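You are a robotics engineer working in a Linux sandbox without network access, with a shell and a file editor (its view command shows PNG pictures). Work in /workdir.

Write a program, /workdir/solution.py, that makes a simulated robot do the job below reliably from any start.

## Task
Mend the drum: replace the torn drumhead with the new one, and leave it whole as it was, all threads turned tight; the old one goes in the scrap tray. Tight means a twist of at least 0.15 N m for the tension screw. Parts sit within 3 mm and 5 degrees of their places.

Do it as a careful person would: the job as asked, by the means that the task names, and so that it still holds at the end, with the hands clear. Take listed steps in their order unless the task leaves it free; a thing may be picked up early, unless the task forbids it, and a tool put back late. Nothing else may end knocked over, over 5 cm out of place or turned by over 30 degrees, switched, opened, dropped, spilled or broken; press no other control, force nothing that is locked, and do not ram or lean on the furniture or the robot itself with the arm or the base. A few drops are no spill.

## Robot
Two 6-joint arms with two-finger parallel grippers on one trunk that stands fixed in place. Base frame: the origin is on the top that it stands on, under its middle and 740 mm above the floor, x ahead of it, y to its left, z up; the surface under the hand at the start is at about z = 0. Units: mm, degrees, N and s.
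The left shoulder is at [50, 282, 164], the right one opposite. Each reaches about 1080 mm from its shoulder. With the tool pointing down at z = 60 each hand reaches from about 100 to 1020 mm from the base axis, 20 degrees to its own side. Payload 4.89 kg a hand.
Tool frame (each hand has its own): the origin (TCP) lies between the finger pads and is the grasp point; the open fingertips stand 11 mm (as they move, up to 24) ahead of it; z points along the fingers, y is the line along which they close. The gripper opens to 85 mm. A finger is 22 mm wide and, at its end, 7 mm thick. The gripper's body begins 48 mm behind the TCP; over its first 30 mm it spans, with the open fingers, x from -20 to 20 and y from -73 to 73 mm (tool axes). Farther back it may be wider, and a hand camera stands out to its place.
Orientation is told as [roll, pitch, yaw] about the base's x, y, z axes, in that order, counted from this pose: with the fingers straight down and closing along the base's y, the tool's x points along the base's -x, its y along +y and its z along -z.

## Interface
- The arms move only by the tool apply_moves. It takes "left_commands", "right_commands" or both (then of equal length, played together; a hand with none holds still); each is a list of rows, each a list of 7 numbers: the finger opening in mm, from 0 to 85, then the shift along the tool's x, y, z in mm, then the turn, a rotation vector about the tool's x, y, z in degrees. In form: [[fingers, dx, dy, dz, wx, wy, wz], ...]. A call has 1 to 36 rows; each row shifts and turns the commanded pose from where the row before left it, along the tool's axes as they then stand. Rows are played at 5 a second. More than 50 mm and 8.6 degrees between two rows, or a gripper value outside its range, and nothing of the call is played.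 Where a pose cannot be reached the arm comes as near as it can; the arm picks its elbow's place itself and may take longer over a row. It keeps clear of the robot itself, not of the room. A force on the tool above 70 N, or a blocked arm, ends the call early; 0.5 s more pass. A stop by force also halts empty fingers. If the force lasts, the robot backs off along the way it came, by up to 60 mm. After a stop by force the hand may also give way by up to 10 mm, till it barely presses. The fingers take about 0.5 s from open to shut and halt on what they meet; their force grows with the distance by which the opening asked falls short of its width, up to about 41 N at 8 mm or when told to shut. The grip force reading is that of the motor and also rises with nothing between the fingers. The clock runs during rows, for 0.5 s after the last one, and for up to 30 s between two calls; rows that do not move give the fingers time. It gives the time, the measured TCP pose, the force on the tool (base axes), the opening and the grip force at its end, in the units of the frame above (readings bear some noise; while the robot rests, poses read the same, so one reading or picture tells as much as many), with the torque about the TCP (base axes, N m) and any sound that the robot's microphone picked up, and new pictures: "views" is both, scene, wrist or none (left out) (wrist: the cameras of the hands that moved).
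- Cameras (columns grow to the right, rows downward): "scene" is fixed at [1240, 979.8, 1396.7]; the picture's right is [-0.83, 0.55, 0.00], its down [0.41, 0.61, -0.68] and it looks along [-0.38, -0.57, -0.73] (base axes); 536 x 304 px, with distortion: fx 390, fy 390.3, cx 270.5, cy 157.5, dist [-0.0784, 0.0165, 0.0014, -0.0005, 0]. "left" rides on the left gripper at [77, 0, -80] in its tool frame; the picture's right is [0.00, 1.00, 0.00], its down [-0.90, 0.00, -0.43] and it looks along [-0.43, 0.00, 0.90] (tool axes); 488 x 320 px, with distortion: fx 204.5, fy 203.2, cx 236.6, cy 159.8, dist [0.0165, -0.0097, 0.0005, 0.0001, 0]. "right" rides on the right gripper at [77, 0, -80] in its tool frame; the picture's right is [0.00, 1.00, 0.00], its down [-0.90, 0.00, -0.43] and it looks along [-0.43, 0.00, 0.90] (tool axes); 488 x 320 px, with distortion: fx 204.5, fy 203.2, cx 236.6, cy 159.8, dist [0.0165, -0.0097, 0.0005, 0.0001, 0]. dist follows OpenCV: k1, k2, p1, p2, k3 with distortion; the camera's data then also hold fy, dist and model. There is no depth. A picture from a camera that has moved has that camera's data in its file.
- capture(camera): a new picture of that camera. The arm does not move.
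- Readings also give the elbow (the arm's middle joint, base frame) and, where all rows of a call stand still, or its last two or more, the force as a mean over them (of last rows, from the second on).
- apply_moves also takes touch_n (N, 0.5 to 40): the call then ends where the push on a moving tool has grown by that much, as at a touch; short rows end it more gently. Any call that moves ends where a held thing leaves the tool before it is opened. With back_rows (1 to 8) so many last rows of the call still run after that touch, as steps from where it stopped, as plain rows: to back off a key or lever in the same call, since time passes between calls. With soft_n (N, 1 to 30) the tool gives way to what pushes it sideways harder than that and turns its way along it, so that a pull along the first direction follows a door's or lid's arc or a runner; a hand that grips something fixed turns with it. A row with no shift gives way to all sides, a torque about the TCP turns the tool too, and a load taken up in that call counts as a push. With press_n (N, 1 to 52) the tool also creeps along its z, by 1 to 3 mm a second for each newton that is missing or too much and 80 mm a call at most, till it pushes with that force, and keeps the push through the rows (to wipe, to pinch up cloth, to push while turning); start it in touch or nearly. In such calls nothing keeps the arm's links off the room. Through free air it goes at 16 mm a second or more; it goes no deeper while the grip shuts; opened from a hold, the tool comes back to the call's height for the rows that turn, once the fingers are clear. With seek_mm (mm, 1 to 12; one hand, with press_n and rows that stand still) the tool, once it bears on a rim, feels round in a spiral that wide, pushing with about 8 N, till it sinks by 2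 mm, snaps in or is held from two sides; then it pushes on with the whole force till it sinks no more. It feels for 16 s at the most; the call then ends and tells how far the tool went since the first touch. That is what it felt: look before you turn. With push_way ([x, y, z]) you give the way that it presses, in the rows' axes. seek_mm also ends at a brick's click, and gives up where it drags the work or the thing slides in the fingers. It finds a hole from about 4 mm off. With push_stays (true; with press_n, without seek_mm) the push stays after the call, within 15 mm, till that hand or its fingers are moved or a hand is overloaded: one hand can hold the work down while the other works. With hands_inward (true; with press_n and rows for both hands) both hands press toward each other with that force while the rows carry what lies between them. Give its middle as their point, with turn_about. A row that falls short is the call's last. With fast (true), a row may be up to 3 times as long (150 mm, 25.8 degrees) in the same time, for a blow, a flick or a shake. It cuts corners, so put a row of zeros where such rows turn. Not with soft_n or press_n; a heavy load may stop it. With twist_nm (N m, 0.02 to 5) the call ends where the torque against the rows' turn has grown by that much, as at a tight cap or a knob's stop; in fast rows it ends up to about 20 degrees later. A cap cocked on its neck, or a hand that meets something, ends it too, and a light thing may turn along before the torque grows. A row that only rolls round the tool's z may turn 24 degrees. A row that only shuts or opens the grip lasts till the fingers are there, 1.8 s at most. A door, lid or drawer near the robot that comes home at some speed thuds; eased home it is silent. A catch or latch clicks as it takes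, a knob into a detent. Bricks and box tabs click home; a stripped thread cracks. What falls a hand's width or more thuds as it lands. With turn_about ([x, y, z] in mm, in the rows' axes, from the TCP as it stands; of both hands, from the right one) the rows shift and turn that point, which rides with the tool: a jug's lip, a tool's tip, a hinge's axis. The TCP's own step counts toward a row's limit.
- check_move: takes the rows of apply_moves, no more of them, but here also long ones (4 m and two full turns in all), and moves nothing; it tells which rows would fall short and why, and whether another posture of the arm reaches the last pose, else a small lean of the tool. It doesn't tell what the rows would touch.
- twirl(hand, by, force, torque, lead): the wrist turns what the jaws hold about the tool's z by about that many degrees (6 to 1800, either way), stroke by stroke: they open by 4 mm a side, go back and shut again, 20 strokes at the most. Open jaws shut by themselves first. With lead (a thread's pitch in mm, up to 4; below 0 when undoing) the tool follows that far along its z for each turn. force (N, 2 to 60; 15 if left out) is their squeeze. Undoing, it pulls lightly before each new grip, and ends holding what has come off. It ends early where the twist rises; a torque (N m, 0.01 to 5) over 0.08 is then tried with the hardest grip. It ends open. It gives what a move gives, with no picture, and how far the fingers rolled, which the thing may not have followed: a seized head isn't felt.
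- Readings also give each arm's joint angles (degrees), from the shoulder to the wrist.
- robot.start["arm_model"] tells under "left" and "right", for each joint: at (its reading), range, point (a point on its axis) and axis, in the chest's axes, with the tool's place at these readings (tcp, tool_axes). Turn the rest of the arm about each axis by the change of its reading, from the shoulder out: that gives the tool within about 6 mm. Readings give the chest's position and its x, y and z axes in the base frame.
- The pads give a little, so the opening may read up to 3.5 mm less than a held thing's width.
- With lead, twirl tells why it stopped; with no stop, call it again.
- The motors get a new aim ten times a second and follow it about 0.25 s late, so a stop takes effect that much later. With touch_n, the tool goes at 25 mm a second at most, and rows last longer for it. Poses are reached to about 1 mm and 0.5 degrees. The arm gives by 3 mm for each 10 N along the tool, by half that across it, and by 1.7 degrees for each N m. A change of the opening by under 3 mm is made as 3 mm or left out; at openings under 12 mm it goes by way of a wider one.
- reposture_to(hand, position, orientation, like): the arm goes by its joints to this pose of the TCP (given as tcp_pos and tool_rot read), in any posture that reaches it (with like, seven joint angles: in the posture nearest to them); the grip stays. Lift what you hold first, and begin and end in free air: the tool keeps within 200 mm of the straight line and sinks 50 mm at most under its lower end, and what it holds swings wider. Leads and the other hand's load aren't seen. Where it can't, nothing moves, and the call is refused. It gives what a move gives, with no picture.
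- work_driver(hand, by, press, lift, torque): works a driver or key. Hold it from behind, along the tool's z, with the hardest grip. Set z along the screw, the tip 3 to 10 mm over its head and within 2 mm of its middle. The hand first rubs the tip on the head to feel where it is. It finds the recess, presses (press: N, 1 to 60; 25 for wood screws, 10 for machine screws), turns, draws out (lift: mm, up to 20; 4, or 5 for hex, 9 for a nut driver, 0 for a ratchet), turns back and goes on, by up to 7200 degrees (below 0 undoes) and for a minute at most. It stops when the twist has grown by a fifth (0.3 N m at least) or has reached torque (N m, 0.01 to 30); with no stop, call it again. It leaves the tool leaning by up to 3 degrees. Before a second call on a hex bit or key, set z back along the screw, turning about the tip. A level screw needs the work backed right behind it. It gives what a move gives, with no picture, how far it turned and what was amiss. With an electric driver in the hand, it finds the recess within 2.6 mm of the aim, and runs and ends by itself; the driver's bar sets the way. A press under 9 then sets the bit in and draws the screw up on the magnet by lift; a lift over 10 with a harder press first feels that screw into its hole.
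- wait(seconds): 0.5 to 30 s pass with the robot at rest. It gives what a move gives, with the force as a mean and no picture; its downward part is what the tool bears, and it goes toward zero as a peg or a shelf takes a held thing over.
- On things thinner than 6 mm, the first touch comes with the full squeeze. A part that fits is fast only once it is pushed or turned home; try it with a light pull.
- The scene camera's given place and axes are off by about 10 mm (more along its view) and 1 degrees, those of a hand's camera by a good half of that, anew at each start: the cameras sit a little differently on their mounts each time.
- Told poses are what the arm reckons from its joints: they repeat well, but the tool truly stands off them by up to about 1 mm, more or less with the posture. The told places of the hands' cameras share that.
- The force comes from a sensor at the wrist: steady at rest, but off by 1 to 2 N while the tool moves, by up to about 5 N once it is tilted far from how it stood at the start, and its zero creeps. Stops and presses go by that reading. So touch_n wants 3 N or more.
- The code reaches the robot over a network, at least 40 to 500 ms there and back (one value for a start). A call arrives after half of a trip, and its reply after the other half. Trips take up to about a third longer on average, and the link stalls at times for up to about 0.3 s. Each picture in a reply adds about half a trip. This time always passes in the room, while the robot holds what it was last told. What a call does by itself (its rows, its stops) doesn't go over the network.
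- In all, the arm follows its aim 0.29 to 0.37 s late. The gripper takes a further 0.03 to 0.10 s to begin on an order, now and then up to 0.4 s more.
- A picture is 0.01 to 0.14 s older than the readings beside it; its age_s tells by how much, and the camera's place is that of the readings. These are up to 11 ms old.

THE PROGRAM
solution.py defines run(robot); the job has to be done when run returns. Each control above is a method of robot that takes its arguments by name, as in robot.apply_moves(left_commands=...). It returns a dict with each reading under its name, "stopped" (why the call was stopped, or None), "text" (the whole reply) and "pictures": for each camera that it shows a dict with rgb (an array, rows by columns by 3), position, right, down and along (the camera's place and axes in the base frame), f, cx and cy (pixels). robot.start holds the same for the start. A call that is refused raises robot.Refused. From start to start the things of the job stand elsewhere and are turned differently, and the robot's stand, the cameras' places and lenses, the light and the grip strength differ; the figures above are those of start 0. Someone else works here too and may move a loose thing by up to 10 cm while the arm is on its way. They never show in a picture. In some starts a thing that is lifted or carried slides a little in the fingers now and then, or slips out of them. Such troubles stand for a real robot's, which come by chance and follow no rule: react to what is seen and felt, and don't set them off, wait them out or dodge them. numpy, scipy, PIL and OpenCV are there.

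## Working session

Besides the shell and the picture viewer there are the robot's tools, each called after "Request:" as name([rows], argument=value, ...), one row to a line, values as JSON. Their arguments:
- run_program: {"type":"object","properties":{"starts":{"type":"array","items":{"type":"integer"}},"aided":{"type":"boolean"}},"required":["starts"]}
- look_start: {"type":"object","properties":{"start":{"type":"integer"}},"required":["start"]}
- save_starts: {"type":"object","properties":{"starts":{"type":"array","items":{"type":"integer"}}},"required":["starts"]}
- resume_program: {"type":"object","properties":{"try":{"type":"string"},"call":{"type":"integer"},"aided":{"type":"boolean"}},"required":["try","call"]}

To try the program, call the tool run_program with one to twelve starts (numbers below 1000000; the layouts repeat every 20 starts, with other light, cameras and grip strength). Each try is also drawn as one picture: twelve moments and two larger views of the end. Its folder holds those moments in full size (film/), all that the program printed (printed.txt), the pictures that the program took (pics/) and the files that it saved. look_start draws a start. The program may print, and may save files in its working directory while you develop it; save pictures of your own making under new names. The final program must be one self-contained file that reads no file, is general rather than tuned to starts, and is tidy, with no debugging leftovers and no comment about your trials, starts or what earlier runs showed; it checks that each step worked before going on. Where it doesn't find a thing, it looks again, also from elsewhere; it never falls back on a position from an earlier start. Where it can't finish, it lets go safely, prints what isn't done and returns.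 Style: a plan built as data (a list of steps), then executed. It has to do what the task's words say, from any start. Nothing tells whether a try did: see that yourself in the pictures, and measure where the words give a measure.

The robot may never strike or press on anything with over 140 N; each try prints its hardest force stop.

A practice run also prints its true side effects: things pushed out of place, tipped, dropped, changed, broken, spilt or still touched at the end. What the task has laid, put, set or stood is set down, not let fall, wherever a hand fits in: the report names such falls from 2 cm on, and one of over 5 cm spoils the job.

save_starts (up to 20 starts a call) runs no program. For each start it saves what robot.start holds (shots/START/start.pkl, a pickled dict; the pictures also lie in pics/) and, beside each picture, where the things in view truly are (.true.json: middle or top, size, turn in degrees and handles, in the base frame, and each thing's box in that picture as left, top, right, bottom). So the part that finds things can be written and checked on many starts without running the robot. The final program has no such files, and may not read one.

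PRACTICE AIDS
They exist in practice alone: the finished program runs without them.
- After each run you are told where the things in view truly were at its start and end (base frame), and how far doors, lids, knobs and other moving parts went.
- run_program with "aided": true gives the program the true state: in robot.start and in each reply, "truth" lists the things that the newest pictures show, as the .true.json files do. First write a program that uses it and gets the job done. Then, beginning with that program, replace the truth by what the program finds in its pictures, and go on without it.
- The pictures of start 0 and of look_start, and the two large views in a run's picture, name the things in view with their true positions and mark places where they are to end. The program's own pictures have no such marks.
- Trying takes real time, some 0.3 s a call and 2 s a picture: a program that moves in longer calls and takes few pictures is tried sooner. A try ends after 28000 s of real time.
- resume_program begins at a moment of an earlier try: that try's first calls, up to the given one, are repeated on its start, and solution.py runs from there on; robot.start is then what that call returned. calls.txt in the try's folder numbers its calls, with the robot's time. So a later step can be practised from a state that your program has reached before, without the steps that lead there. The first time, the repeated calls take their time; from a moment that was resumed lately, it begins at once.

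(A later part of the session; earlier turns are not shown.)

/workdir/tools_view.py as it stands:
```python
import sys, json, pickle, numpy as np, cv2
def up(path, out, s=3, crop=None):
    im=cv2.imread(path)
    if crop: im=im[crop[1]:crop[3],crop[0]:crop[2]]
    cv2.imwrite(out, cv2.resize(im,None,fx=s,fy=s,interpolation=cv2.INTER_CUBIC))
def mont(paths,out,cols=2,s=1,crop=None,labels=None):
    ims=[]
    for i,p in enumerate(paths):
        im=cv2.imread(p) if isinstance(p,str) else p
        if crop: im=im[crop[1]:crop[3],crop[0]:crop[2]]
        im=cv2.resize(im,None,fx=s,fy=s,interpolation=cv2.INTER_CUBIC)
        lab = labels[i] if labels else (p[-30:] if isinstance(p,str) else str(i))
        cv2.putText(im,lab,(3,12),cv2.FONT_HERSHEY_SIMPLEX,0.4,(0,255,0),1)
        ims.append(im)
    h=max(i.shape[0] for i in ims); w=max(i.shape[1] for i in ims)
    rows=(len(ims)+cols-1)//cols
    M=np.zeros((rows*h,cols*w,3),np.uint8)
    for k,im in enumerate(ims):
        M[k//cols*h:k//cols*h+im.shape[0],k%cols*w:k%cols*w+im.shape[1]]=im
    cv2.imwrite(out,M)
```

```bash
cd /workdir; sed -n 430,870p src/f_job.py
```

```text
        self.stow(self.other(arm))
        self.approach(arm, raised(p, p[2] + 14), pick.width + 12)
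        if not arm.go(raised(p, p[2] - 5), step=GENTLY, touch_n=4):
            arm.shift([0, 0, 1.5])
        arm.grasp("screw", pick.width / 4, 30.0)
        self.screws[k], self.tip = "hand", None
        if not arm.shift([0, 0, 40], step=5, touch_n=GUARD):
            raise Trouble("the screw is caught where it lies")
        self.failed_picks.pop()
        if upended:
            pick = TOPPLING if pick.slant else pick
        elif pick == STANDING_UP:
            self.tip = self.find_tip(arm, STOOD_UP_LEAN)
        if self.tip is None:
            self.lay_screw_down(k, pick)

    def lay_screw_down(self, k, pick):
        """Lower the held screw onto the bare table, turned so that it can be stood up from there."""
        def room(point, way):
            now = self.picking_room(arm, point, way, pick, edges)
            if now < 5:
                return now - 100
            return min(now, max(min(self.picking_room(parker, point, way + turn, STANDING_UP, edges)
                                    for turn in (-15, 15)) for parker in parkers))

        arm, parkers, edges = self.holder, self.parkers(k), self.top_edges(0)
        points = [np.array([x, y, 12.5]) for x in np.arange(300, 630, 25) for y in np.arange(-480, 500, 25)]
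        gaps = np.array([min(*gaps_on_table(point, self.places).values(), 80) for point in points])
        costs = np.array([apart(point, self.places["stand"]) for point in points]) - 10 * gaps
        best = (-100.0,)
        for index, way in itertools.product(np.argsort(costs)[:40], range(0, 360, 30)):
            best = max(best, (room(points[index], way), index, way))
            if best[0] > 12:
                break
        if best[0] < -95:
            raise Trouble("there is no free place for the screw")
        p = picking_pose(arm, points[best[1]], best[2], pick)
        self.approach(arm, raised(p, p[2] + SCREW_LENGTH))
        arm.go(raised(p, p[2] - 8), step=GENTLY, touch_n=4)
        arm.fingers(arm.opening + 14)
        self.screws[k] = "astray"

    # ------------------------------------------------------------ putting screws in

    def put_in_screw(self, k):
        self.take_out_screw(k)
        j = self.hole_of[k]

        def room(arm):
            return min(self.upright_room(arm, self.lug(k), SCREW_GRIP), self.upright_room(arm, self.hole(j), PARKED_TOP), 30.0)

        arm = max(self.arms, key=room)
        self.measure_stand(arm, j)
        self.holder, self.screws[k], self.tip = arm, "astray", None
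        self.approach(arm, self.hole_pose(arm, j, PARKED_TOP - SCREW_LENGTH, hanging_tip(0)), SCREW_OPENING)
        self.grip_screw(arm)
        self.screws[k] = "hand"
        arm.shift([0, 0, 45], step=10)
        self.start_screw(arm, k)

    def find_shell(self, arm):
        """The place of the shell under the hoop: by its screws, or else by how the hoop was laid on it."""
        view = self.measure(arm, "drum")
        shell = self.places["drum"] + self.hoop_offset
        heads = [SCREW.put(LUGS[k], self.tops[k]) for k, where in self.screws.items() if where == "drum"]
        return refine([view], sum(heads, Shape(period=90)), shell)[0] if len(heads) > 1 else shell

    def start_screw(self, arm, k):
        """Bring the held screw through its ear into its lug, and turn it in by one turn."""
        self.tip = self.find_tip(arm)
        if self.tip is None or lean_of(self.tip):
            raise Trouble("the screw hangs askew in the fingers")
        lug = spot(self.find_shell(arm), LUGS[k])
        yaw = arm.mid_yaw(lug) + STROKE / 2
        self.approach(arm, tip_pose(self.tip, at(self.lug(k), EAR_TOP + 14), yaw))
        unloaded = arm.rest()
        lug += self.feel_in(arm, self.lug(k), LUG_TOP + 14, 4) / 2
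        through_ear = arm.aim
        if not any(self.try_thread(arm, lug + offset, yaw, unloaded) for offset in ROUND_ABOUT[:7]):
            arm.go(raised(arm.aim, through_ear[2]), through_ear, step=3)
            self.tip = None
            raise Trouble("the screw does not find its thread")
        self.screws[k], self.tops[k] = "drum", LOOSE_TOP
        unloaded = self.regrip(arm, pose(at(point_of(arm.pose, self.tip), SCREW_GRIP), yaw))
        self.turn(arm, k, -STROKE, twist_nm=0.1)
        if not self.holds_fast(arm, unloaded):
            self.screws[k], self.tip = "hand", None
            raise Trouble("the screw has not taken the thread")
        arm.fingers(SCREW_OPENING)

    def try_thread(self, arm, point, yaw, unloaded):
        """Set the held screw down at a point, let the lug's mouth centre it, and turn it. True if it has caught."""
        clear = at(point_of(arm.aim, self.tip), LUG_TOP + 5)
        arm.go(tip_pose(self.tip, clear, arm.aim[5]), tip_pose(self.tip, clear, yaw))
        short = self.touch_down(arm, point, LOOSE_TOP - SCREW_LENGTH - 2)
        if short < -2:
            return False
        if short > 3:
            self.play({arm: [arm.aim] * 6}, press_n=4, soft_n=1)
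            arm.trust_readings(1.0)
        arm.go(tip_pose(self.tip, point_of(arm.aim, self.tip), yaw - 60), press_n=4)
        arm.trust_readings(1.0)
        return self.holds_fast(arm, unloaded)

    def run_screw_down(self, k, step=23.5, twist=0.1):
        """Turn a screw in until it bears on the hoop. Gives the hand, and the pose at which its strokes begin."""
        arm = max(self.arms, key=lambda arm: min(self.upright_room(arm, self.lug(k), SCREW_GRIP), 30.0))
        start = self.over_screw(arm, k, -1)
        self.grip_screw(arm)
        for _ in range(10):
            if not self.turn(arm, k, -STROKE, step, twist_nm=twist):
                arm.fingers(SCREW_OPENING)
                return arm, start
            self.regrip(arm, start)
        raise Trouble("the screw turns without going down")

    def tighten_screw(self, k):
        arm, start = self.run_screw_down(k, 12.0, 0.08)
        arm.roll(start[5])
        arm.rest()
        unloaded = arm.twist
        self.grip_screw(arm)
        for _ in range(40):
            self.turn(arm, k, -2.5 if arm.twist - unloaded > 0.06 else -4.0)
            if arm.twist - unloaded > TIGHT:
                return arm.fingers(SCREW_OPENING)
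        raise Trouble("the screw does not get tight")

    # ------------------------------------------------------------ the hoop

    def hoop_pose(self, arm, hold, place, z, tilt=(0.0, 0.0)):
        """The pose in which the fingers straddle the hoop's wall midway between two ears."""
        out = place[2] + hold[0]
        point = at(place, z) + turned([*tilt, 0]) @ (HOOP_WALL * heading(out) + HOOP_GRIP * UP)
        return arm.fit(pose(point, out + hold[1], tilt))

    def hoop_room(self, arm, hold, *stations):
        """The room that a hand has for carrying the hoop from one station (place, height) to another."""
        poses = [self.hoop_pose(arm, hold, *station) for station in stations]
        room = min(self.room(arm, q, hoop_load(hold)) for p in poses for q in np.linspace(p, self.aloft(arm, p), 5))
        return room if room < 0 or self.way(arm, *poses, hoop_load(hold)) else 0.0

    def choose_hoop_hold(self, *stations):
        """The hand and the hold (where on the hoop, the tool's yaw from there) with most room, and that room."""
        holds = itertools.product(self.arms, itertools.product((45, 135, 225, 315), (90, -90)))
        choices = [(arm, hold, min(self.hoop_room(arm, hold, *stations), 25.0)) for arm, hold in holds]
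        return max(choices, key=lambda choice: choice[2])

    def grip_hoop(self, arm, hold, *station):
        self.stow(self.other(arm))
        self.approach(arm, self.hoop_pose(arm, hold, *station), HOOP_OPENING)
        arm.grasp("hoop", 1.5, 8.0)

    def lift_hoop(self, arm, hold, *station):
        self.grip_hoop(arm, hold, *station)
        arm.load = hoop_load(hold)
        self.holder, self.hold, self.hoop = arm, hold, "hand"
        arm.shift([0, 0, 30], step=5)

    def lower_hoop(self, arm, z):
        """Lower the held hoop until it rests. Gives how much higher than z that is."""
        arm.go(raised(arm.aim, z + HOOP_GRIP - 5), step=GENTLY, touch_n=5)
        return arm.pose[2] - z - HOOP_GRIP

    def free_patch(self, station):
        """A patch of the table for the hoop that looks bare, with a hand and a hold that bring it there."""
        source = station[0]
        points = [np.array([x, y, 0.0]) for x in np.arange(200, 640, 15) for y in np.arange(-600, 600, 15)]
        gaps = np.array([min(*gaps_on_table(point, self.places).values(), 130) for point in points])
        cramped = [max(0, *(290 - apart(point, arm.base) for arm in self.arms)) for point in points]
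        costs = 0.2 * np.array(cramped) + 0.01 * np.array([apart(point, source) for point in points]) - gaps
        tried, seen = [], []
        for index in np.argsort(costs):
            point = points[index]
            if gaps[index] < 100 or any(apart(point, other) < 25 for other in tried):
                continue
            tried.append(point)
            for turn in (0, -45, 45, -90, 90):
                place = at(point, source[2] + turn)
                arm, hold, room = self.choose_hoop_hold(station, (place, 0.0))
                if room > 6:
                    seen.append((clutter(self.look(arm, point, 260), point, 100), place, arm, hold))
                    break
            if len(seen) > 2 or seen and seen[-1][0] < 0.004:
                break
        if not seen:
            raise Trouble("there is no free place for the hoop")
        return min(seen, key=lambda option: option[0])[1:]

    def lay_hoop_aside(self):
        """Bring the hoop to a free patch of the table from wherever it is."""
        if self.hoop == "drum":
            self.patch, arm, hold = self.free_patch((self.places["drum"], HOOP_ON_DRUM))
            self.measure(arm, "drum")
            self.lift_hoop(arm, hold, self.places["drum"], HOOP_ON_DRUM)
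        elif self.hoop == "astray":
            station = self.locate("hoop", HOOP, at(self.places["drum"], LUG_TOP - 5))
            if station[1] < 4 and np.abs(station[2]).max() < 3:
                self.hoop = "table"
            else:
                self.patch, arm, hold = self.free_patch(station)
                self.lift_hoop(arm, hold, *station)
        if self.hoop == "hand":
            arm = self.holder
            self.approach(arm, self.hoop_pose(arm, self.hold, self.patch, 20.0))
            self.lower_hoop(arm, 0.0)
            arm.fingers(HOOP_OPENING)
            self.hoop, self.places["hoop"] = "astray", self.patch
            self.measure(arm, "hoop")
            self.hoop = "table"

    def check_hold(self, arm):
        """See from the ear under the camera how the hoop has turned in the fingers."""
        view, now = self.view(arm), arm.pose
        out = now[5] - self.hold[1]
        place = at(now[:3] - HOOP_WALL * heading(out), out - self.hold[0])
        ear = min((spot(place, lug) for lug in LUGS), key=lambda point: apart(point, view.camera()[0]))
        agreement, seen = pinpoint(view, EAR, ear, now[2] - HOOP_GRIP - 1)
        if agreement < 0.4 or abs(apart(seen, place) - apart(ear, place)) > 4:
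            raise Trouble("the hoop hangs askew in the fingers")
        self.hold = self.hold[0] - wrap(bearing(seen - place) - bearing(ear - place)), self.hold[1]

    def put_hoop_back(self):
        self.lay_hoop_aside()
        arm, hold, _ = self.choose_hoop_hold((self.places["hoop"], 0.0), (self.places["drum"], HOOP_ON_DRUM))
        view = self.measure(arm, "drum")
        head = self.places["drum"]
        shell = refine([view], (LUG_TOPS + wall(85, RIM_ON_DRUM, HOOP_ON_DRUM + 9)).repeating(90), head)[0]
        goal = at(shell + 0.3 * (head - shell), shell[2])
        self.measure(arm, "hoop")
        self.patch = self.places["hoop"]
        self.lift_hoop(arm, hold, self.patch, 0.0)
        self.travel(arm, self.hoop_pose(arm, hold, goal, HOOP_ON_DRUM))
        self.check_hold(arm)
        above = self.hoop_pose(arm, self.hold, goal, HOOP_ON_DRUM + 24)
        self.approach(arm, above)
        for offset in ROUND_ABOUT[:7]:
            arm.go(above + np.r_[offset, 0, 0, 0])
            if -4 < self.lower_hoop(arm, HOOP_ON_DRUM) < 6:
                break
            arm.go(raised(arm.aim, above[2]))
        else:
            raise Trouble("the hoop does not go down over the head")
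        arm.fingers(HOOP_OPENING)
        self.hoop, self.places["hoop"] = "astray", goal
        self.find(arm, "hoop", HOOP.put([0, 0, 0], HOOP_ON_DRUM) + DOT.put([0, 0, 0], RIM_ON_DRUM))
        if max(apart(spot(self.places["hoop"], lug), spot(shell, lug)) for lug in LUGS) > 3:
            raise Trouble("the hoop's ears are not over the lugs")
        self.hoop, self.places["drum"], self.hoop_offset = "drum", self.places["hoop"], shell - self.places["hoop"]

    # ------------------------------------------------------------ the drumheads

    def forces(self):
        self.play({arm: [arm.aim] * 3 for arm in self.arms})
        return np.array([arm.force for arm in self.arms])

    def squeeze(self, unloaded, line):
        left, right = (self.forces() - unloaded) @ heading(line)
        return (left - right) / 2

    def carry(self, start, end, turn=0.0, step=25.0, **options):
        """Move both hands as one, so that the point between them goes from start to end."""
        count = int(np.ceil(max((np.linalg.norm(end - start) + np.radians(abs(turn)) * 110) / step, abs(turn) / 5, 1)))
        paths = {arm: [] for arm in self.arms}
        for share, arm in itertools.product(np.linspace(0, 1, count + 1)[1:], self.arms):
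            rot = turned([0, 0, share * turn])
            point = start + share * (end - start) + rot @ (arm.aim[:3] - start)
            paths[arm].append(pose_from(point, rot @ axes(arm.aim), arm.aim[5] + share * turn))
        return self.play(paths, **options)

    def spread(self, line, by):
        self.together({arm: arm.aim + np.r_[-arm.side * by * heading(line), 0, 0, 0] for arm in self.arms}, step=2.0)

    def lift_head(self, point, line, slants):
        """Take a drumhead's rim between the two hands and lift it."""
        poses = {arm: arm.fit(clasp_pose(arm, point, point[2], line, slants[arm], 8.0)) for arm in self.arms}
        self.stow(self.left)
        for arm in (self.right, self.left):
            self.travel(arm, poses[arm], CLASP_OPENING)
        if not self.together(poses, touch_n=GUARD):
            raise Trouble("a hand met something beside the drumhead")
        for arm in self.arms:
            arm.settle(poses[arm])
        unloaded = self.forces()
        self.spread(line, -9.5)
        for _ in range(8):
            if self.squeeze(unloaded, line) > 7:
                break
            self.spread(line, -1.0)
        else:
            raise Trouble("the drumhead is not between the hands")
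        self.carry(point, at(point, CARRY_HEIGHT), step=8)
        if self.squeeze(unloaded, line) < 3:
            raise Trouble("the drumhead has left the hands")

    def release_head(self, line):
        self.spread(line, 8.0)
        self.together({arm: self.aloft(arm, arm.aim) for arm in self.arms}, step=20)
        for arm in self.arms:
            arm.trust_readings(1.0)

    def scrap_old_head(self):
        self.measure(self.left, "tray")
        tray = self.places["tray"]
        if self.old_head == "drum":
            self.measure(self.right, "drum")
            source = at(self.places["drum"], RIM_ON_DRUM)
        else:
            source = at(*self.locate("old head", HEAD, at(self.places["new head"], RIM_ON_STAND))[:2])
        if apart(source, tray) > 20 or source[2] > TRAY_TOP:
            target = at(tray, RIM_IN_TRAY + 2)
            slants = list(itertools.product((0, 10, -10), (0, 10, -10), (0, -180)))
            first, last, slants = plan_clasp(self.arms, self.places, source, target, slants, tray[2] + 45)
            self.old_head, self.places["old head"] = "astray", at(source, 0)
            self.lift_head(source, first, slants)
            self.places["old head"] = at(tray, 0)
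            self.carry(at(source, CARRY_HEIGHT), at(target, CARRY_HEIGHT), last - first)
            self.carry(at(target, CARRY_HEIGHT), target, touch_n=GUARD)
            self.release_head(last)
        self.find(self.left, "old head", HEAD.put([0, 0, 0], RIM_IN_TRAY))
        if apart(self.places["old head"], tray) > 20:
            raise Trouble("the old head does not lie in the tray")
        self.old_head = "tray"

    def seat_new_head(self):
        if self.new_head == "stand":
            self.measure(self.right, "drum")
            self.measure(self.right, "new head")
            source = at(self.places["new head"], RIM_ON_STAND)
        else:
            source = at(*self.locate("loose head", HEAD + DOT, at(self.places["tray"], RIM_IN_TRAY))[:2])
        shell = self.places["drum"]
        target, above = at(shell, RIM_ON_DRUM), at(shell, RIM_ON_DRUM + 24)
        slants = list(itertools.product((0, 10, -10, 20, -20), (0, 10, -10), (-180,)))
        first, last, slants = plan_clasp(self.arms, self.places, source, target, slants)
        self.new_head, self.places["loose head"] = "astray", at(source, 0)
        self.lift_head(source, first, slants)
        self.places["loose head"] = at(shell, 0)
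        self.carry(at(source, CARRY_HEIGHT), at(target, CARRY_HEIGHT), last - first)
        self.carry(at(target, CARRY_HEIGHT), above)
        for _ in range(3):
            agreement, _, seen = search(self.view(self.right), DOT, at(target, 0), 10, above[2])
            if agreement < 0.6 or apart(seen, target) < 0.7:
                break
            self.carry(at(seen, above[2]), above)
        self.carry(above, at(target, RIM_ON_DRUM - 1), step=2)
        self.release_head(last)
        self.find(self.right, "loose head", (HEAD + DOT).put([0, 0, 0], RIM_ON_DRUM))
        if apart(self.places["loose head"], shell) > 3:
            raise Trouble("the new head is not centred on the shell")
        self.new_head = "drum"

    # ------------------------------------------------------------ setbacks and the end

    def clear_hands(self):
        for arm in self.arms:
            self.stow(arm)

    def recover(self):
        """After a setback, bring the hands up. They let go of all but a free part that comes along."""
        for arm in self.arms:
            arm.trust_readings(1.0)
            clear = raised(arm.aim, max(arm.aim[2], TRAVEL_HEIGHT - 30))
            carries = arm.holds and "hand" in (self.hoop, *self.screws.values())
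            if not (carries and arm.go(clear, step=3, touch_n=4)):
                if arm.grip == 0:
                    arm.fingers(arm.opening + 14)
                arm.go(clear, step=20)
        if self.holder and not self.holder.holds:
            self.screws = {k: "astray" if where == "hand" else where for k, where in self.screws.items()}
            if self.hoop == "hand":
                middle = point_of(self.holder.aim, hoop_load(self.hold).mean(axis=0))
                self.hoop, self.places["hoop"] = "astray", at(middle, self.patch[2])

    def give_up(self):
        """Set down whatever is still held, and bring the hands up."""
        self.recover()
        for arm in self.arms:
            if arm.holds:
                arm.go(raised(arm.aim, FINGERTIP + 2), step=3, touch_n=4)
                arm.fingers(arm.opening + 14)
        self.recover()


def hoop_load(hold):
    """Points round the held hoop, in the tool's axes."""
    middle = np.array([0.0, np.sign(hold[1]) * HOOP_WALL, HOOP_GRIP - 10])
    return middle + 90 * heading(np.arange(0, 360, 20))


def clutter(view, point, radius):
    """The share of a round patch of the table in which a picture shows edges."""
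    offsets = np.arange(-radius - 12, radius + 13, 3.0)
    flat, covered = view.from_above(point[0] + offsets, point[1] + offsets, 0)
    inside = covered & (np.hypot(*np.meshgrid(offsets, offsets)) < radius)
    grey = np.log(flat.mean(2) + 8)
    detail = np.abs(ndimage.gaussian_filter(grey, 1) - ndimage.gaussian_filter(grey, 3))
    return (detail[inside] > 0.07).mean() if inside.mean() > 0.3 else 1.0


CROSSWISE = (0, 2, 1, 3)
PLAN = [
    ("find the things", Job.survey),
    ("bring the drum within reach", Job.draw_drum_near),
    *((f"take out screw {k + 1}", Job.take_out_screw, k) for k in CROSSWISE),
    ("lay the hoop aside", Job.lay_hoop_aside),
    ("put the torn head in the scrap tray", Job.scrap_old_head),
    ("seat the new head", Job.seat_new_head),
    ("put the hoop back", Job.put_hoop_back),
    *((f"put in screw {k + 1}", Job.put_in_screw, k) for k in CROSSWISE),
    *((f"run screw {k + 1} down", Job.run_screw_down, k) for k in CROSSWISE),
    *((f"tighten screw {k + 1}", Job.tighten_screw, k) for k in CROSSWISE),
    ("slide the drum back", Job.slide_drum_back),
    ("clear the hands", Job.clear_hands),
]
ATTEMPTS = 5


def attempt(job, name, action, *arguments):
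    """Do one step, trying again after a setback. False if it could not be done."""
    for count in range(ATTEMPTS):
        try:
            if count:
                job.recover()
            action(job, *arguments)
            return True
        except (Trouble, job.robot.Refused) as trouble:
            print(f"{name}: {trouble}")
    return False


def run(robot):
    job = Job(robot)
    for index, step in enumerate(PLAN):
        if not attempt(job, *step):
            attempt(job, "let go", Job.give_up)
            print("Not done:", "; ".join(name for name, *_ in PLAN[index:]))
            return
    print("The drum is mended.")
```

```bash
cd /workdir; cat dev/t30.py; cat dev/vis.py; cat src/dev.py; cat res.py; cat mk.sh; cat v/exp_drop.py; ls runs | tail -30
```

```text
from vis import *
import os
def J(v):
    j=Job(Rb); j.__dict__.update(v.d['state']); return j
RINGS=ring(82,0,count=20)+ring(82,21,count=20).put([0,0,9])
BAND=ring(84.3,21)+ring(80,21)+ring(84.3,0)+ring(80,0)
ims=[]
for run,ns in (('032_start106',('v0248l','v0256l','v0264l')),('032_start102',('v0317l','v0319l','v0321l','v0323l')),('032_start110',('v0248r','v0250r','v0252r'))):
    V=[load(f'{run}/{n}') for n in ns]; j=J(V[0]); j.hoop='astray'
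    B=[v.without(j.scene(),[ROUND_LEAFLET.put(j.places['leaflet']).points]) for v in V]
    print(run,[(t['centre'],t['yaw'],t['tilt']) for t in V[0].truth if t['name']=='drum hoop'],j.places['hoop'])
    t=time.time(); G=lying_guesses(B,RINGS,j.places['hoop']); print(time.time()-t)
    best=(0,)
    for g in G:
        r=refine(B,BAND,*g,True,True); m=match(B,BAND,*r)
        print('  ',g[0][:2],g[1],g[2],'->',r[0][:2],round(r[1],1),r[2],round(np.linalg.norm(r[2])),np.round(m,2),'centre',at(r[0],r[1])+turned([*r[2],0])@[0,0,10.5])
        best=max(best,(m[0],r),key=lambda x:x[0])
    print(time.time()-t)
    ims.append(np.hstack([draw(v,[BAND.put(*best[1])],2)[:360,150:830] for v in B[:3]]))
cv2.imwrite('/tmp/a.png',np.vstack(ims))
import pickle,time,glob,sys,re
sys.path.insert(0,'/workdir')
from tools_view import mont
exec(''.join(open(f).read() for f in sorted(glob.glob('/workdir/src/[a-z]_*.py'))))
from kin import truth
from kin2 import LY
from concurrent.futures import ProcessPoolExecutor
np.set_printoptions(precision=2,suppress=True,linewidth=170)
def load(f,mount=None):
    d=pickle.load(open(f if f.endswith('.pkl') else '/workdir/runs/'+f+'.pkl','rb')); v=View(d['pic'],d.get('mount',np.zeros(6)) if mount is None else mount); v.truth=d.get('truth'); v.d=d; return v
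def tru(v,name):
    t=[t for t in v.truth if t['name']==name and 'centre' in t][0]; return np.array([*t['centre'][:2],t['yaw']],float)
TN={'drum':('small drum',45),'new head':('new drumhead',0),'stand':('screw stand',-90),'tray':('scrap tray',0)}
def tp(s,n):
    t=truth(s%20)[TN[n][0]]; return np.array([*t['centre'][:2],t['yaw']+TN[n][1]],float)
def draw(v,shapes,s=3):
    im=cv2.resize(v.picture['rgb'][...,::-1],None,fx=s,fy=s,interpolation=cv2.INTER_CUBIC)
    for sh in shapes:
        for u,ok in zip(v.project(sh.points),v.sees(sh)):
            if ok and abs(u).max()<2000: cv2.circle(im,tuple(np.round((u+.5)*s-.5).astype(int)),1,(0,255,0),-1)
    return im
STARTS=[1,3,5,6,8,9,10,11,13,17,18,19]
class Rb: start=pickle.load(open('/workdir/shots/0/start.pkl','rb'))

# ---- development hooks
import pickle, time, traceback
TRUTH={}
class Spy:
    def __init__(s,robot):
        s.r=robot; s.start=robot.start; s.Refused=robot.Refused; s.n=0; s.last=robot.start; s.note(robot.start); s.log=open('log.txt','w'); s.k=0
    def note(s,r):
        new={}
        for t in r.get('truth') or []:
            if 'centre' in t: new.setdefault(t['name'],[]).append(t)
        TRUTH.update(new)
    def say(s,*a): print(*a,file=s.log,flush=True)
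    def apply_moves(s,**k):
        L=s.last=s.r.apply_moves(**k); s.n+=1
        ex=[l.replace('the force on the tool changed by as much as was asked','TOUCH').split('; the commanded')[0][:200] for l in L['text'].split('\n') if not l.startswith(('left_','right_','chest','time')) and 'joints allow' not in l and 'so far' not in l]
        for h in('left','right'):
            if h+'_commands' in k:
                s.say(f"#{s.n} t={L['time_s']} {h[0]}",L[h+'_tcp_pos'],L[h+'_tool_rot'],'F',L.get(h+'_mean force',L[h+'_contact_force']),'T',L[h+'_torque'],'o',L[h+'_opening'],L[h+'_grasp_force'],{a:b for a,b in k.items() if 'commands' not in a} or '',*[('!! ' if 'TOUCH' not in e and 'torque grew' not in e else '')+e for e in ex])
        return L
    def capture(s,camera):
        r=s.r.capture(camera=camera); s.n+=1; s.note(r); s.pic=r
        return r
def r1(a): return np.round(np.asarray(a,float),1).tolist()
_view=Bench.view
def view(self,arm):
    v=_view(self,arm); S=self.robot; name=f'v{S.n:04d}{arm.name[0]}'
    state={k:getattr(self,k,None) for k in('screws','tops','tip','patch','hole_of','hoop','old_head','new_head','places','hold')}
    pickle.dump(dict(pic=v.picture,truth=S.pic.get('truth'),mount=v.mount.copy(),state=state,aim=arm.aim,pose=arm.pose,step=getattr(S,'step','')),open(name+'.pkl','wb'))
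    S.say(f'#{S.n} view',name,[(t['name'].split()[-1][-4:] if 'head' not in t['name'] else t['name'][:3],t['centre'],t['yaw'],t['tilt']) for t in S.pic.get('truth') or [] if 'centre' in t and 'leaf' not in t['name'] and t['name']!='drumhead stand'])
    return v
Bench.view=view
_search=search
def search(view,shape,near,reach,lift=0.0):
    f=_search(view,shape,near,reach,lift)
    if reach in(8,10,150): SPY.say('   fit',reach,round(f[0],2),round(f[1],2),r1(f[2]),'was',r1(near))
    return f
_pin=pinpoint
def pinpoint(view,shape,near,lift=0.0):
    f=_pin(view,shape,near,lift); SPY.say('   pin',len(shape.points),round(f[0],2),r1(f[1][:2]),'off',r1(f[1][:2]-near[:2])); return f
_cal=calibrate
def calibrate(views,marks,starts):
    r=_cal(views,marks,starts); SPY.say('   calibrated',round(r,2),r1(views[0].mount),len(starts)); return r
_pc=plan_clasp
def plan_clasp(*a,**k):
    r=_pc(*a,**k); SPY.say('   clasp',r[0],r[1],list(r[2].values())); return r
_cp=Job.choose_pick
def cp(self,k,head,way,up):
    arm,p=_cp(self,k,head,way,up); SPY.say('   PICK',r1(head),round(way),up,arm.name,tuple(p),'room',round(self.picking_room(arm,head,way,p,self.top_edges(head[2]-5)),1)); return arm,p
Job.choose_pick=cp
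_is=Job.inspect_screw
def ins(self,views,brass):
    r=_is(self,views,brass); SPY.say('   INSPECT',r1(brass),'->',round(r[0],2),*([r1(r[1]),round(r[2]),r[3]] if len(r)>1 else []),'TRUE',fallen(SPY.pic.get('truth'))); return r
Job.inspect_screw=ins
def fallen(truth): return [(t['centre'],t['yaw'],t['tilt']) for t in truth or [] if 'screw' in t['name'] and 'stand' not in t['name'] and 'centre' in t and t['tilt']>12]
_ftip=Job.find_tip
def ftip(self,*a):
    t=_ftip(self,*a); SPY.say('   TIP',None if t is None else (r1(t),round(lean_of(t)))); return t
Job.find_tip=ftip
_attempt=attempt
def attempt(job,name,action,*a):
    S=job.robot; S.step=name; S.say('== STEP',name,'call',S.n,{k:r1(v) for k,v in job.places.items()} if 'reach' in name else '')
    pickle.dump(dict(n=S.n,state={k:(getattr(v,'name',v) if k=='holder' else v) for k,v in job.__dict__.items() if k not in('robot','reply','left','right','arms','mounts','failed_picks')},mounts=[job.mounts[x] for x in job.arms]),open('state_'+name.replace(' ','_')+'.pkl','wb'))
    def act(job,*a):
        try: action(job,*a)
        except Exception as e: S.say('!! TROUBLE',repr(e)); raise
    return _attempt(job,name,act,*a)
_run=run
def run(robot):
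    global SPY
    SPY=Spy(robot); t0=time.process_time()
    try: _run(SPY)
    except Exception: traceback.print_exc(); SPY.say('!! CRASH',traceback.format_exc())
    print('time',SPY.last['time_s'],'calls',SPY.n,'cpu',round(time.process_time()-t0))
"""res.py RUN 'step' [experiment.py]: build solution.py that goes on from that step; prints the call number"""
import sys,glob,pickle,base64,subprocess,numpy as np
run,step=sys.argv[1:3]
f=glob.glob(f'runs/{run}/state_*{step.replace(" ","_")}*.pkl'); assert len(f)==1,f
d=pickle.load(open(f[0],'rb')); name=f[0].split('state_')[1][:-4].replace('_',' ')
def plain(x):
    if isinstance(x,np.ndarray): return f'np.array({x.tolist()})'
    if isinstance(x,dict): return '{'+','.join(f'{k!r}:{plain(v)}' for k,v in x.items())+'}'
    if isinstance(x,(tuple,list)): return '('+''.join(plain(v)+',' for v in x)+')'
    if isinstance(x,np.generic): return repr(x.item())
    return repr(x)
open('v/resume.py','w').write(f'''
_init=Job.__init__
def init(self,robot):
    _init(self,robot); self.__dict__.update({plain(d['state'])})
    self.holder=getattr(self,self.holder) if self.holder else None
    for a,m in zip(self.arms,{plain(d['mounts'])}): self.mounts[a][:]=m
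    robot.n={d['n']}
Job.__init__=init
PLAN=PLAN[[s[0] for s in PLAN].index({name!r}):]
''')
subprocess.run(['./mk.sh','src/dev.py','v/resume.py',*sys.argv[3:]]); print('call',d['n'])
#!/bin/sh
cd /workdir; cat src/[a-z]_*.py > final.py; cat final.py "$@" > solution.py; python -c "import solution"

def drop_one(job,k,kind):
    P=job.places; S=job.robot
    rng=np.random.default_rng(int(abs(P['drum'][0]*1000))%100000+7*kind+k)
    j=job.hole_of[k]; straight=hanging_tip(0)
    arm=max(job.arms,key=lambda a:min(job.upright_room(a,job.lug(k),SCREW_GRIP),job.upright_room(a,job.hole(j),PARKED_TOP),30.0))
    job.measure_stand(arm,j)
    job.holder,job.screws[k],job.tip=arm,'astray',None
    job.approach(arm,job.hole_pose(arm,j,PARKED_TOP-SCREW_LENGTH,straight),SCREW_OPENING)
    job.grip_screw(arm); arm.shift([0,0,45],step=10)
    if kind==0: p=at(job.hole(j),rng.uniform(150,230))+rng.uniform(6,25)*heading(rng.uniform(0,360))
    elif kind==1: p=at(job.hole(j)+rng.uniform(.2,.6)*(at(P['drum'],0)-job.hole(j)),230)
    else: p=at(P['drum'],230)+rng.uniform(0,70)*heading(rng.uniform(0,360))
    arm.go(raised(arm.aim,p[2])); arm.go(arm.fit(pose(p,arm.aim[5])) if kind else pose(p,arm.aim[5]))
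    arm.fingers(40,4); S.say('!! dropped',k,kind,r1(p))
def again(job,k): job.take_out_screw(k)
PLAN=PLAN[:4]
for n,(k,kind) in enumerate(((0,0),(2,2),(0,1))): PLAN+=[(f'drop {n}',drop_one,k,kind),(f'recover {n}',again,k)]
024_start36
024_start37
024_start38
024_start39
024_start47
024_start48
025_start30
026_start34
027_start34
028_start34
029_start34
030_start42
030_start50
030_start51
030_start54
030_start67
030_start68
031_start30
032_start100
032_start101
032_start102
032_start103
032_start104
032_start105
032_start106
032_start107
032_start108
032_start109
032_start110
032_start111
```

```bash
cd /workdir/dev; python t30.py; python - <<'E'
from vis import *
import glob
for run in ('032_start106','032_start102','032_start110'):
    L=[l for l in open(f'/workdir/runs/{run}/log.txt')]
    i=[n for n,l in enumerate(L) if 'left its fingers' in l][0]
    print(run); print(''.join(l[:230]+('\n' if len(l)>230 else '') for l in L[i-5:i+2]))
E
```

```text
032_start106 [([571.0, -132.0, 71.0], 60.0, 50)] [439.5    3.3   12.01]
2.1125547885894775
   [ 565.5 -116.7] 18.0 [-9.   15.59] -> [ 567.52 -118.2 ] 16.9 [-6.86 18.12] 19 [0.27 0.95] centre [ 570.78 -116.97   26.85]
   [ 559.5 -110.7] 30.0 [-16.27  21.55] -> [ 561.83 -110.93] 23.6 [-17.12  21.64] 28 [0.24 0.91] centre [ 565.64 -107.91   32.86]
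   [ 553.5 -128.7] 54.0 [15.96 42.08] -> [ 554.08 -125.86] 63.2 [21.62 36.44] 42 [0.41 0.84] centre [ 560.17 -129.47   70.92]
   [ 589.5 -146.7] 96.0 [-9.  0.] -> [ 581.83 -140.61] 109.7 [ -3.7  -11.11] 12 [0.25 0.94] centre [ 579.81 -139.94  120.03]
   [ 589.5 -146.7] 102.0 [-18.   0.] -> [ 583.32 -146.95] 101.3 [-12.35  -8.8 ] 15 [0.26 0.94] centre [ 581.73 -144.72  111.46]
3.2546114921569824
032_start102 [([284.0, 269.0, 10.0], 89.0, 0)] [260.78 254.01  43.57]
2.0775129795074463
   [284.78 272.01] 6.0 [9. 0.] -> [283.36 270.37] 8.9 [13.93 -2.84] 14 [0.65 1.  ] centre [282.85 267.84  19.12]
   [284.78 272.01] 6.0 [ 4.5  -7.79] -> [284.19 270.34] 0.8 [ 1.18 -0.64] 1 [0.66 1.  ] centre [284.08 270.12  11.29]
   [284.78 272.01] 6.0 [4.5  7.79] -> [286.14 269.46] 8.9 [ 9.82 -4.14] 11 [0.61 1.  ] centre [285.39 267.67  19.24]
   [284.78 272.01] 0.0 [0. 0.] -> [285.2  269.19] 9.1 [11.48 -8.78] 14 [0.64 1.  ] centre [283.61 267.11  19.3 ]
   [284.78 272.01] 6.0 [-4.5  -7.79] -> [285.51 270.61] 6.4 [  3.3  -10.54] 11 [0.64 1.  ] centre [283.59 270.01  16.75]
3.8080642223358154
032_start110 [([579.0, -44.0, 102.0], 101.0, 0)] [578.14 -43.85 -33.39]
1.757152795791626
   [584.14 -37.85] 78.0 [ 4.5  -7.79] -> [582.61 -40.11] 80.8 [ 6.88 -8.83] 11 [0.49 0.66] centre [581.   -41.36  91.14]
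   [584.14 -37.85] 84.0 [0. 0.] -> [583.15 -38.68] 85.6 [ 1.59 -2.51] 3 [0.48 0.63] centre [582.69 -38.98  96.12]
   [578.14 -43.85] 108.0 [ -0. -18.] -> [579.27 -44.67] 98.8 [ -1.11 -12.91] 13 [0.59 0.71] centre [576.92 -44.47 109.03]
   [584.14 -43.85] 90.0 [9. 0.] -> [583.71 -43.77] 89.2 [10.03  0.06] 10 [0.53 0.61] centre [583.73 -45.6   99.52]
   [584.14 -43.85] 96.0 [-9.  0.] -> [582.44 -42.8 ] 97.7 [-10.64  -0.29] 11 [0.61 0.66] centre [582.39 -40.87 108.04]
2.7618777751922607
032_start106
#239 t=552.6 l [572.0, -129.9, 127.5] [0.2, 0.4, -122.4] F [0.7, -0.5, 0.1] T [0.11, 0.08, 0.01] o 24.8 0.0 
#240 t=553.5 l [571.8, -130.0, 127.4] [0.0, -0.1, -122.9] F [0.9, 0.1, 0.1] T [-0.01, 0.12, 0.0] o 24.8 0.0 
#241 t=554.8 l [572.6, -129.5, 127.6] [0.0, -0.1, -122.8] F [0.64, -0.09, 0.32] T [0.02, 0.09, 0.06] o 4.7 47.2 
#242 t=556.7 l [572.8, -130.0, 157.9] [0.2, -0.1, -122.9] F [0.9, 0.4, -2.3] T [-0.13, 0.0, -0.01] o 4.7 47.4 
#243 t=558.2 l [508.4, -41.0, 229.8] [0.2, -0.2, -122.8] F [1.0, 0.2, 0.5] T [0.01, 0.15, 0.01] o 0.0 40.2  !! stopped in row 5 (left hand): the held thing left the tool
!! TROUBLE Trouble('what the left hand held has left its fingers')
#244 t=559.5 l [508.4, -40.9, 229.8] [0.1, -0.2, -122.8] F [0.88, -0.16, 0.43] T [0.01, 0.11, 0.0] o 14.0 0.1 

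032_start102
#308 t=798.3 l [327.3, 269.0, 36.1] [0.0, 0.4, 88.7] F [0.6, -0.8, 0.8] T [0.11, 0.09, 0.0] o 24.8 0.0 
#309 t=799.4 l [327.3, 268.8, 35.0] [0.0, 0.4, 88.6] F [0.0, -0.5, 0.8] T [0.06, 0.01, 0.01] o 24.8 0.0 
#310 t=800.9 l [327.2, 268.6, 35.0] [0.0, -0.3, 88.7] F [0.05, -0.58, 1.3] T [0.07, 0.08, 0.01] o 4.9 44.7 
#311 t=803.0 l [328.2, 269.2, 65.5] [-0.1, 0.0, 88.7] F [0.1, -0.9, -1.5] T [0.13, -0.14, -0.01] o 4.9 45.4 
#312 t=804.8 l [342.8, 252.1, 229.3] [0.1, -0.1, 88.7] F [-0.2, -0.8, 0.7] T [0.11, -0.04, 0.0] o 0.0 38.6  !! stopped in row 5 (left hand): the held thing left the tool
!! TROUBLE Trouble('what the left hand held has left its fingers')
#313 t=806.3 l [343.0, 251.7, 229.3] [0.1, 0.0, 88.6] F [0.12, -0.8, 0.61] T [0.13, 0.01, 0.01] o 14.0 0.1 

032_start110
#237 t=527.1 r [658.0, -27.9, 228.6] [0.2, 0.2, 102.3] F [-0.1, 0.0, 0.4] T [0.01, 0.01, 0.0] o 25.3 0.0 
#238 t=531.8 r [658.1, -27.8, 127.2] [0.2, 0.2, 102.1] F [-0.1, -0.2, 0.7] T [0.04, 0.0, 0.0] o 25.3 0.1 {'touch_n': 5.0}
#239 t=532.6 r [658.2, -27.1, 127.3] [-0.1, -0.3, 102.1] F [-0.1, 0.2, 0.7] T [-0.03, -0.01, -0.02] o 25.3 0.0 
#240 t=533.9 r [658.3, -27.2, 127.3] [-0.1, -0.3, 102.2] F [-0.11, -0.24, 0.79] T [0.03, 0.01, 0.05] o 4.8 47.3 
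#241 t=535.6 r [658.2, -26.9, 157.3] [-0.1, -0.3, 102.1] F [0.1, 0.4, 0.3] T [-0.06, 0.03, -0.02] o 0.0 37.0  !! stopped in row 6 (right hand): the held thing left the tool
!! TROUBLE Trouble('what the right hand held has left its fingers')
#242 t=536.4 l [339.8, 326.9, 399.9] [0.3, -0.1, 0.0] F [0.1, -0.37, -0.4] T [0.07, 0.0, -0.01] o 38.1 0.1 
```

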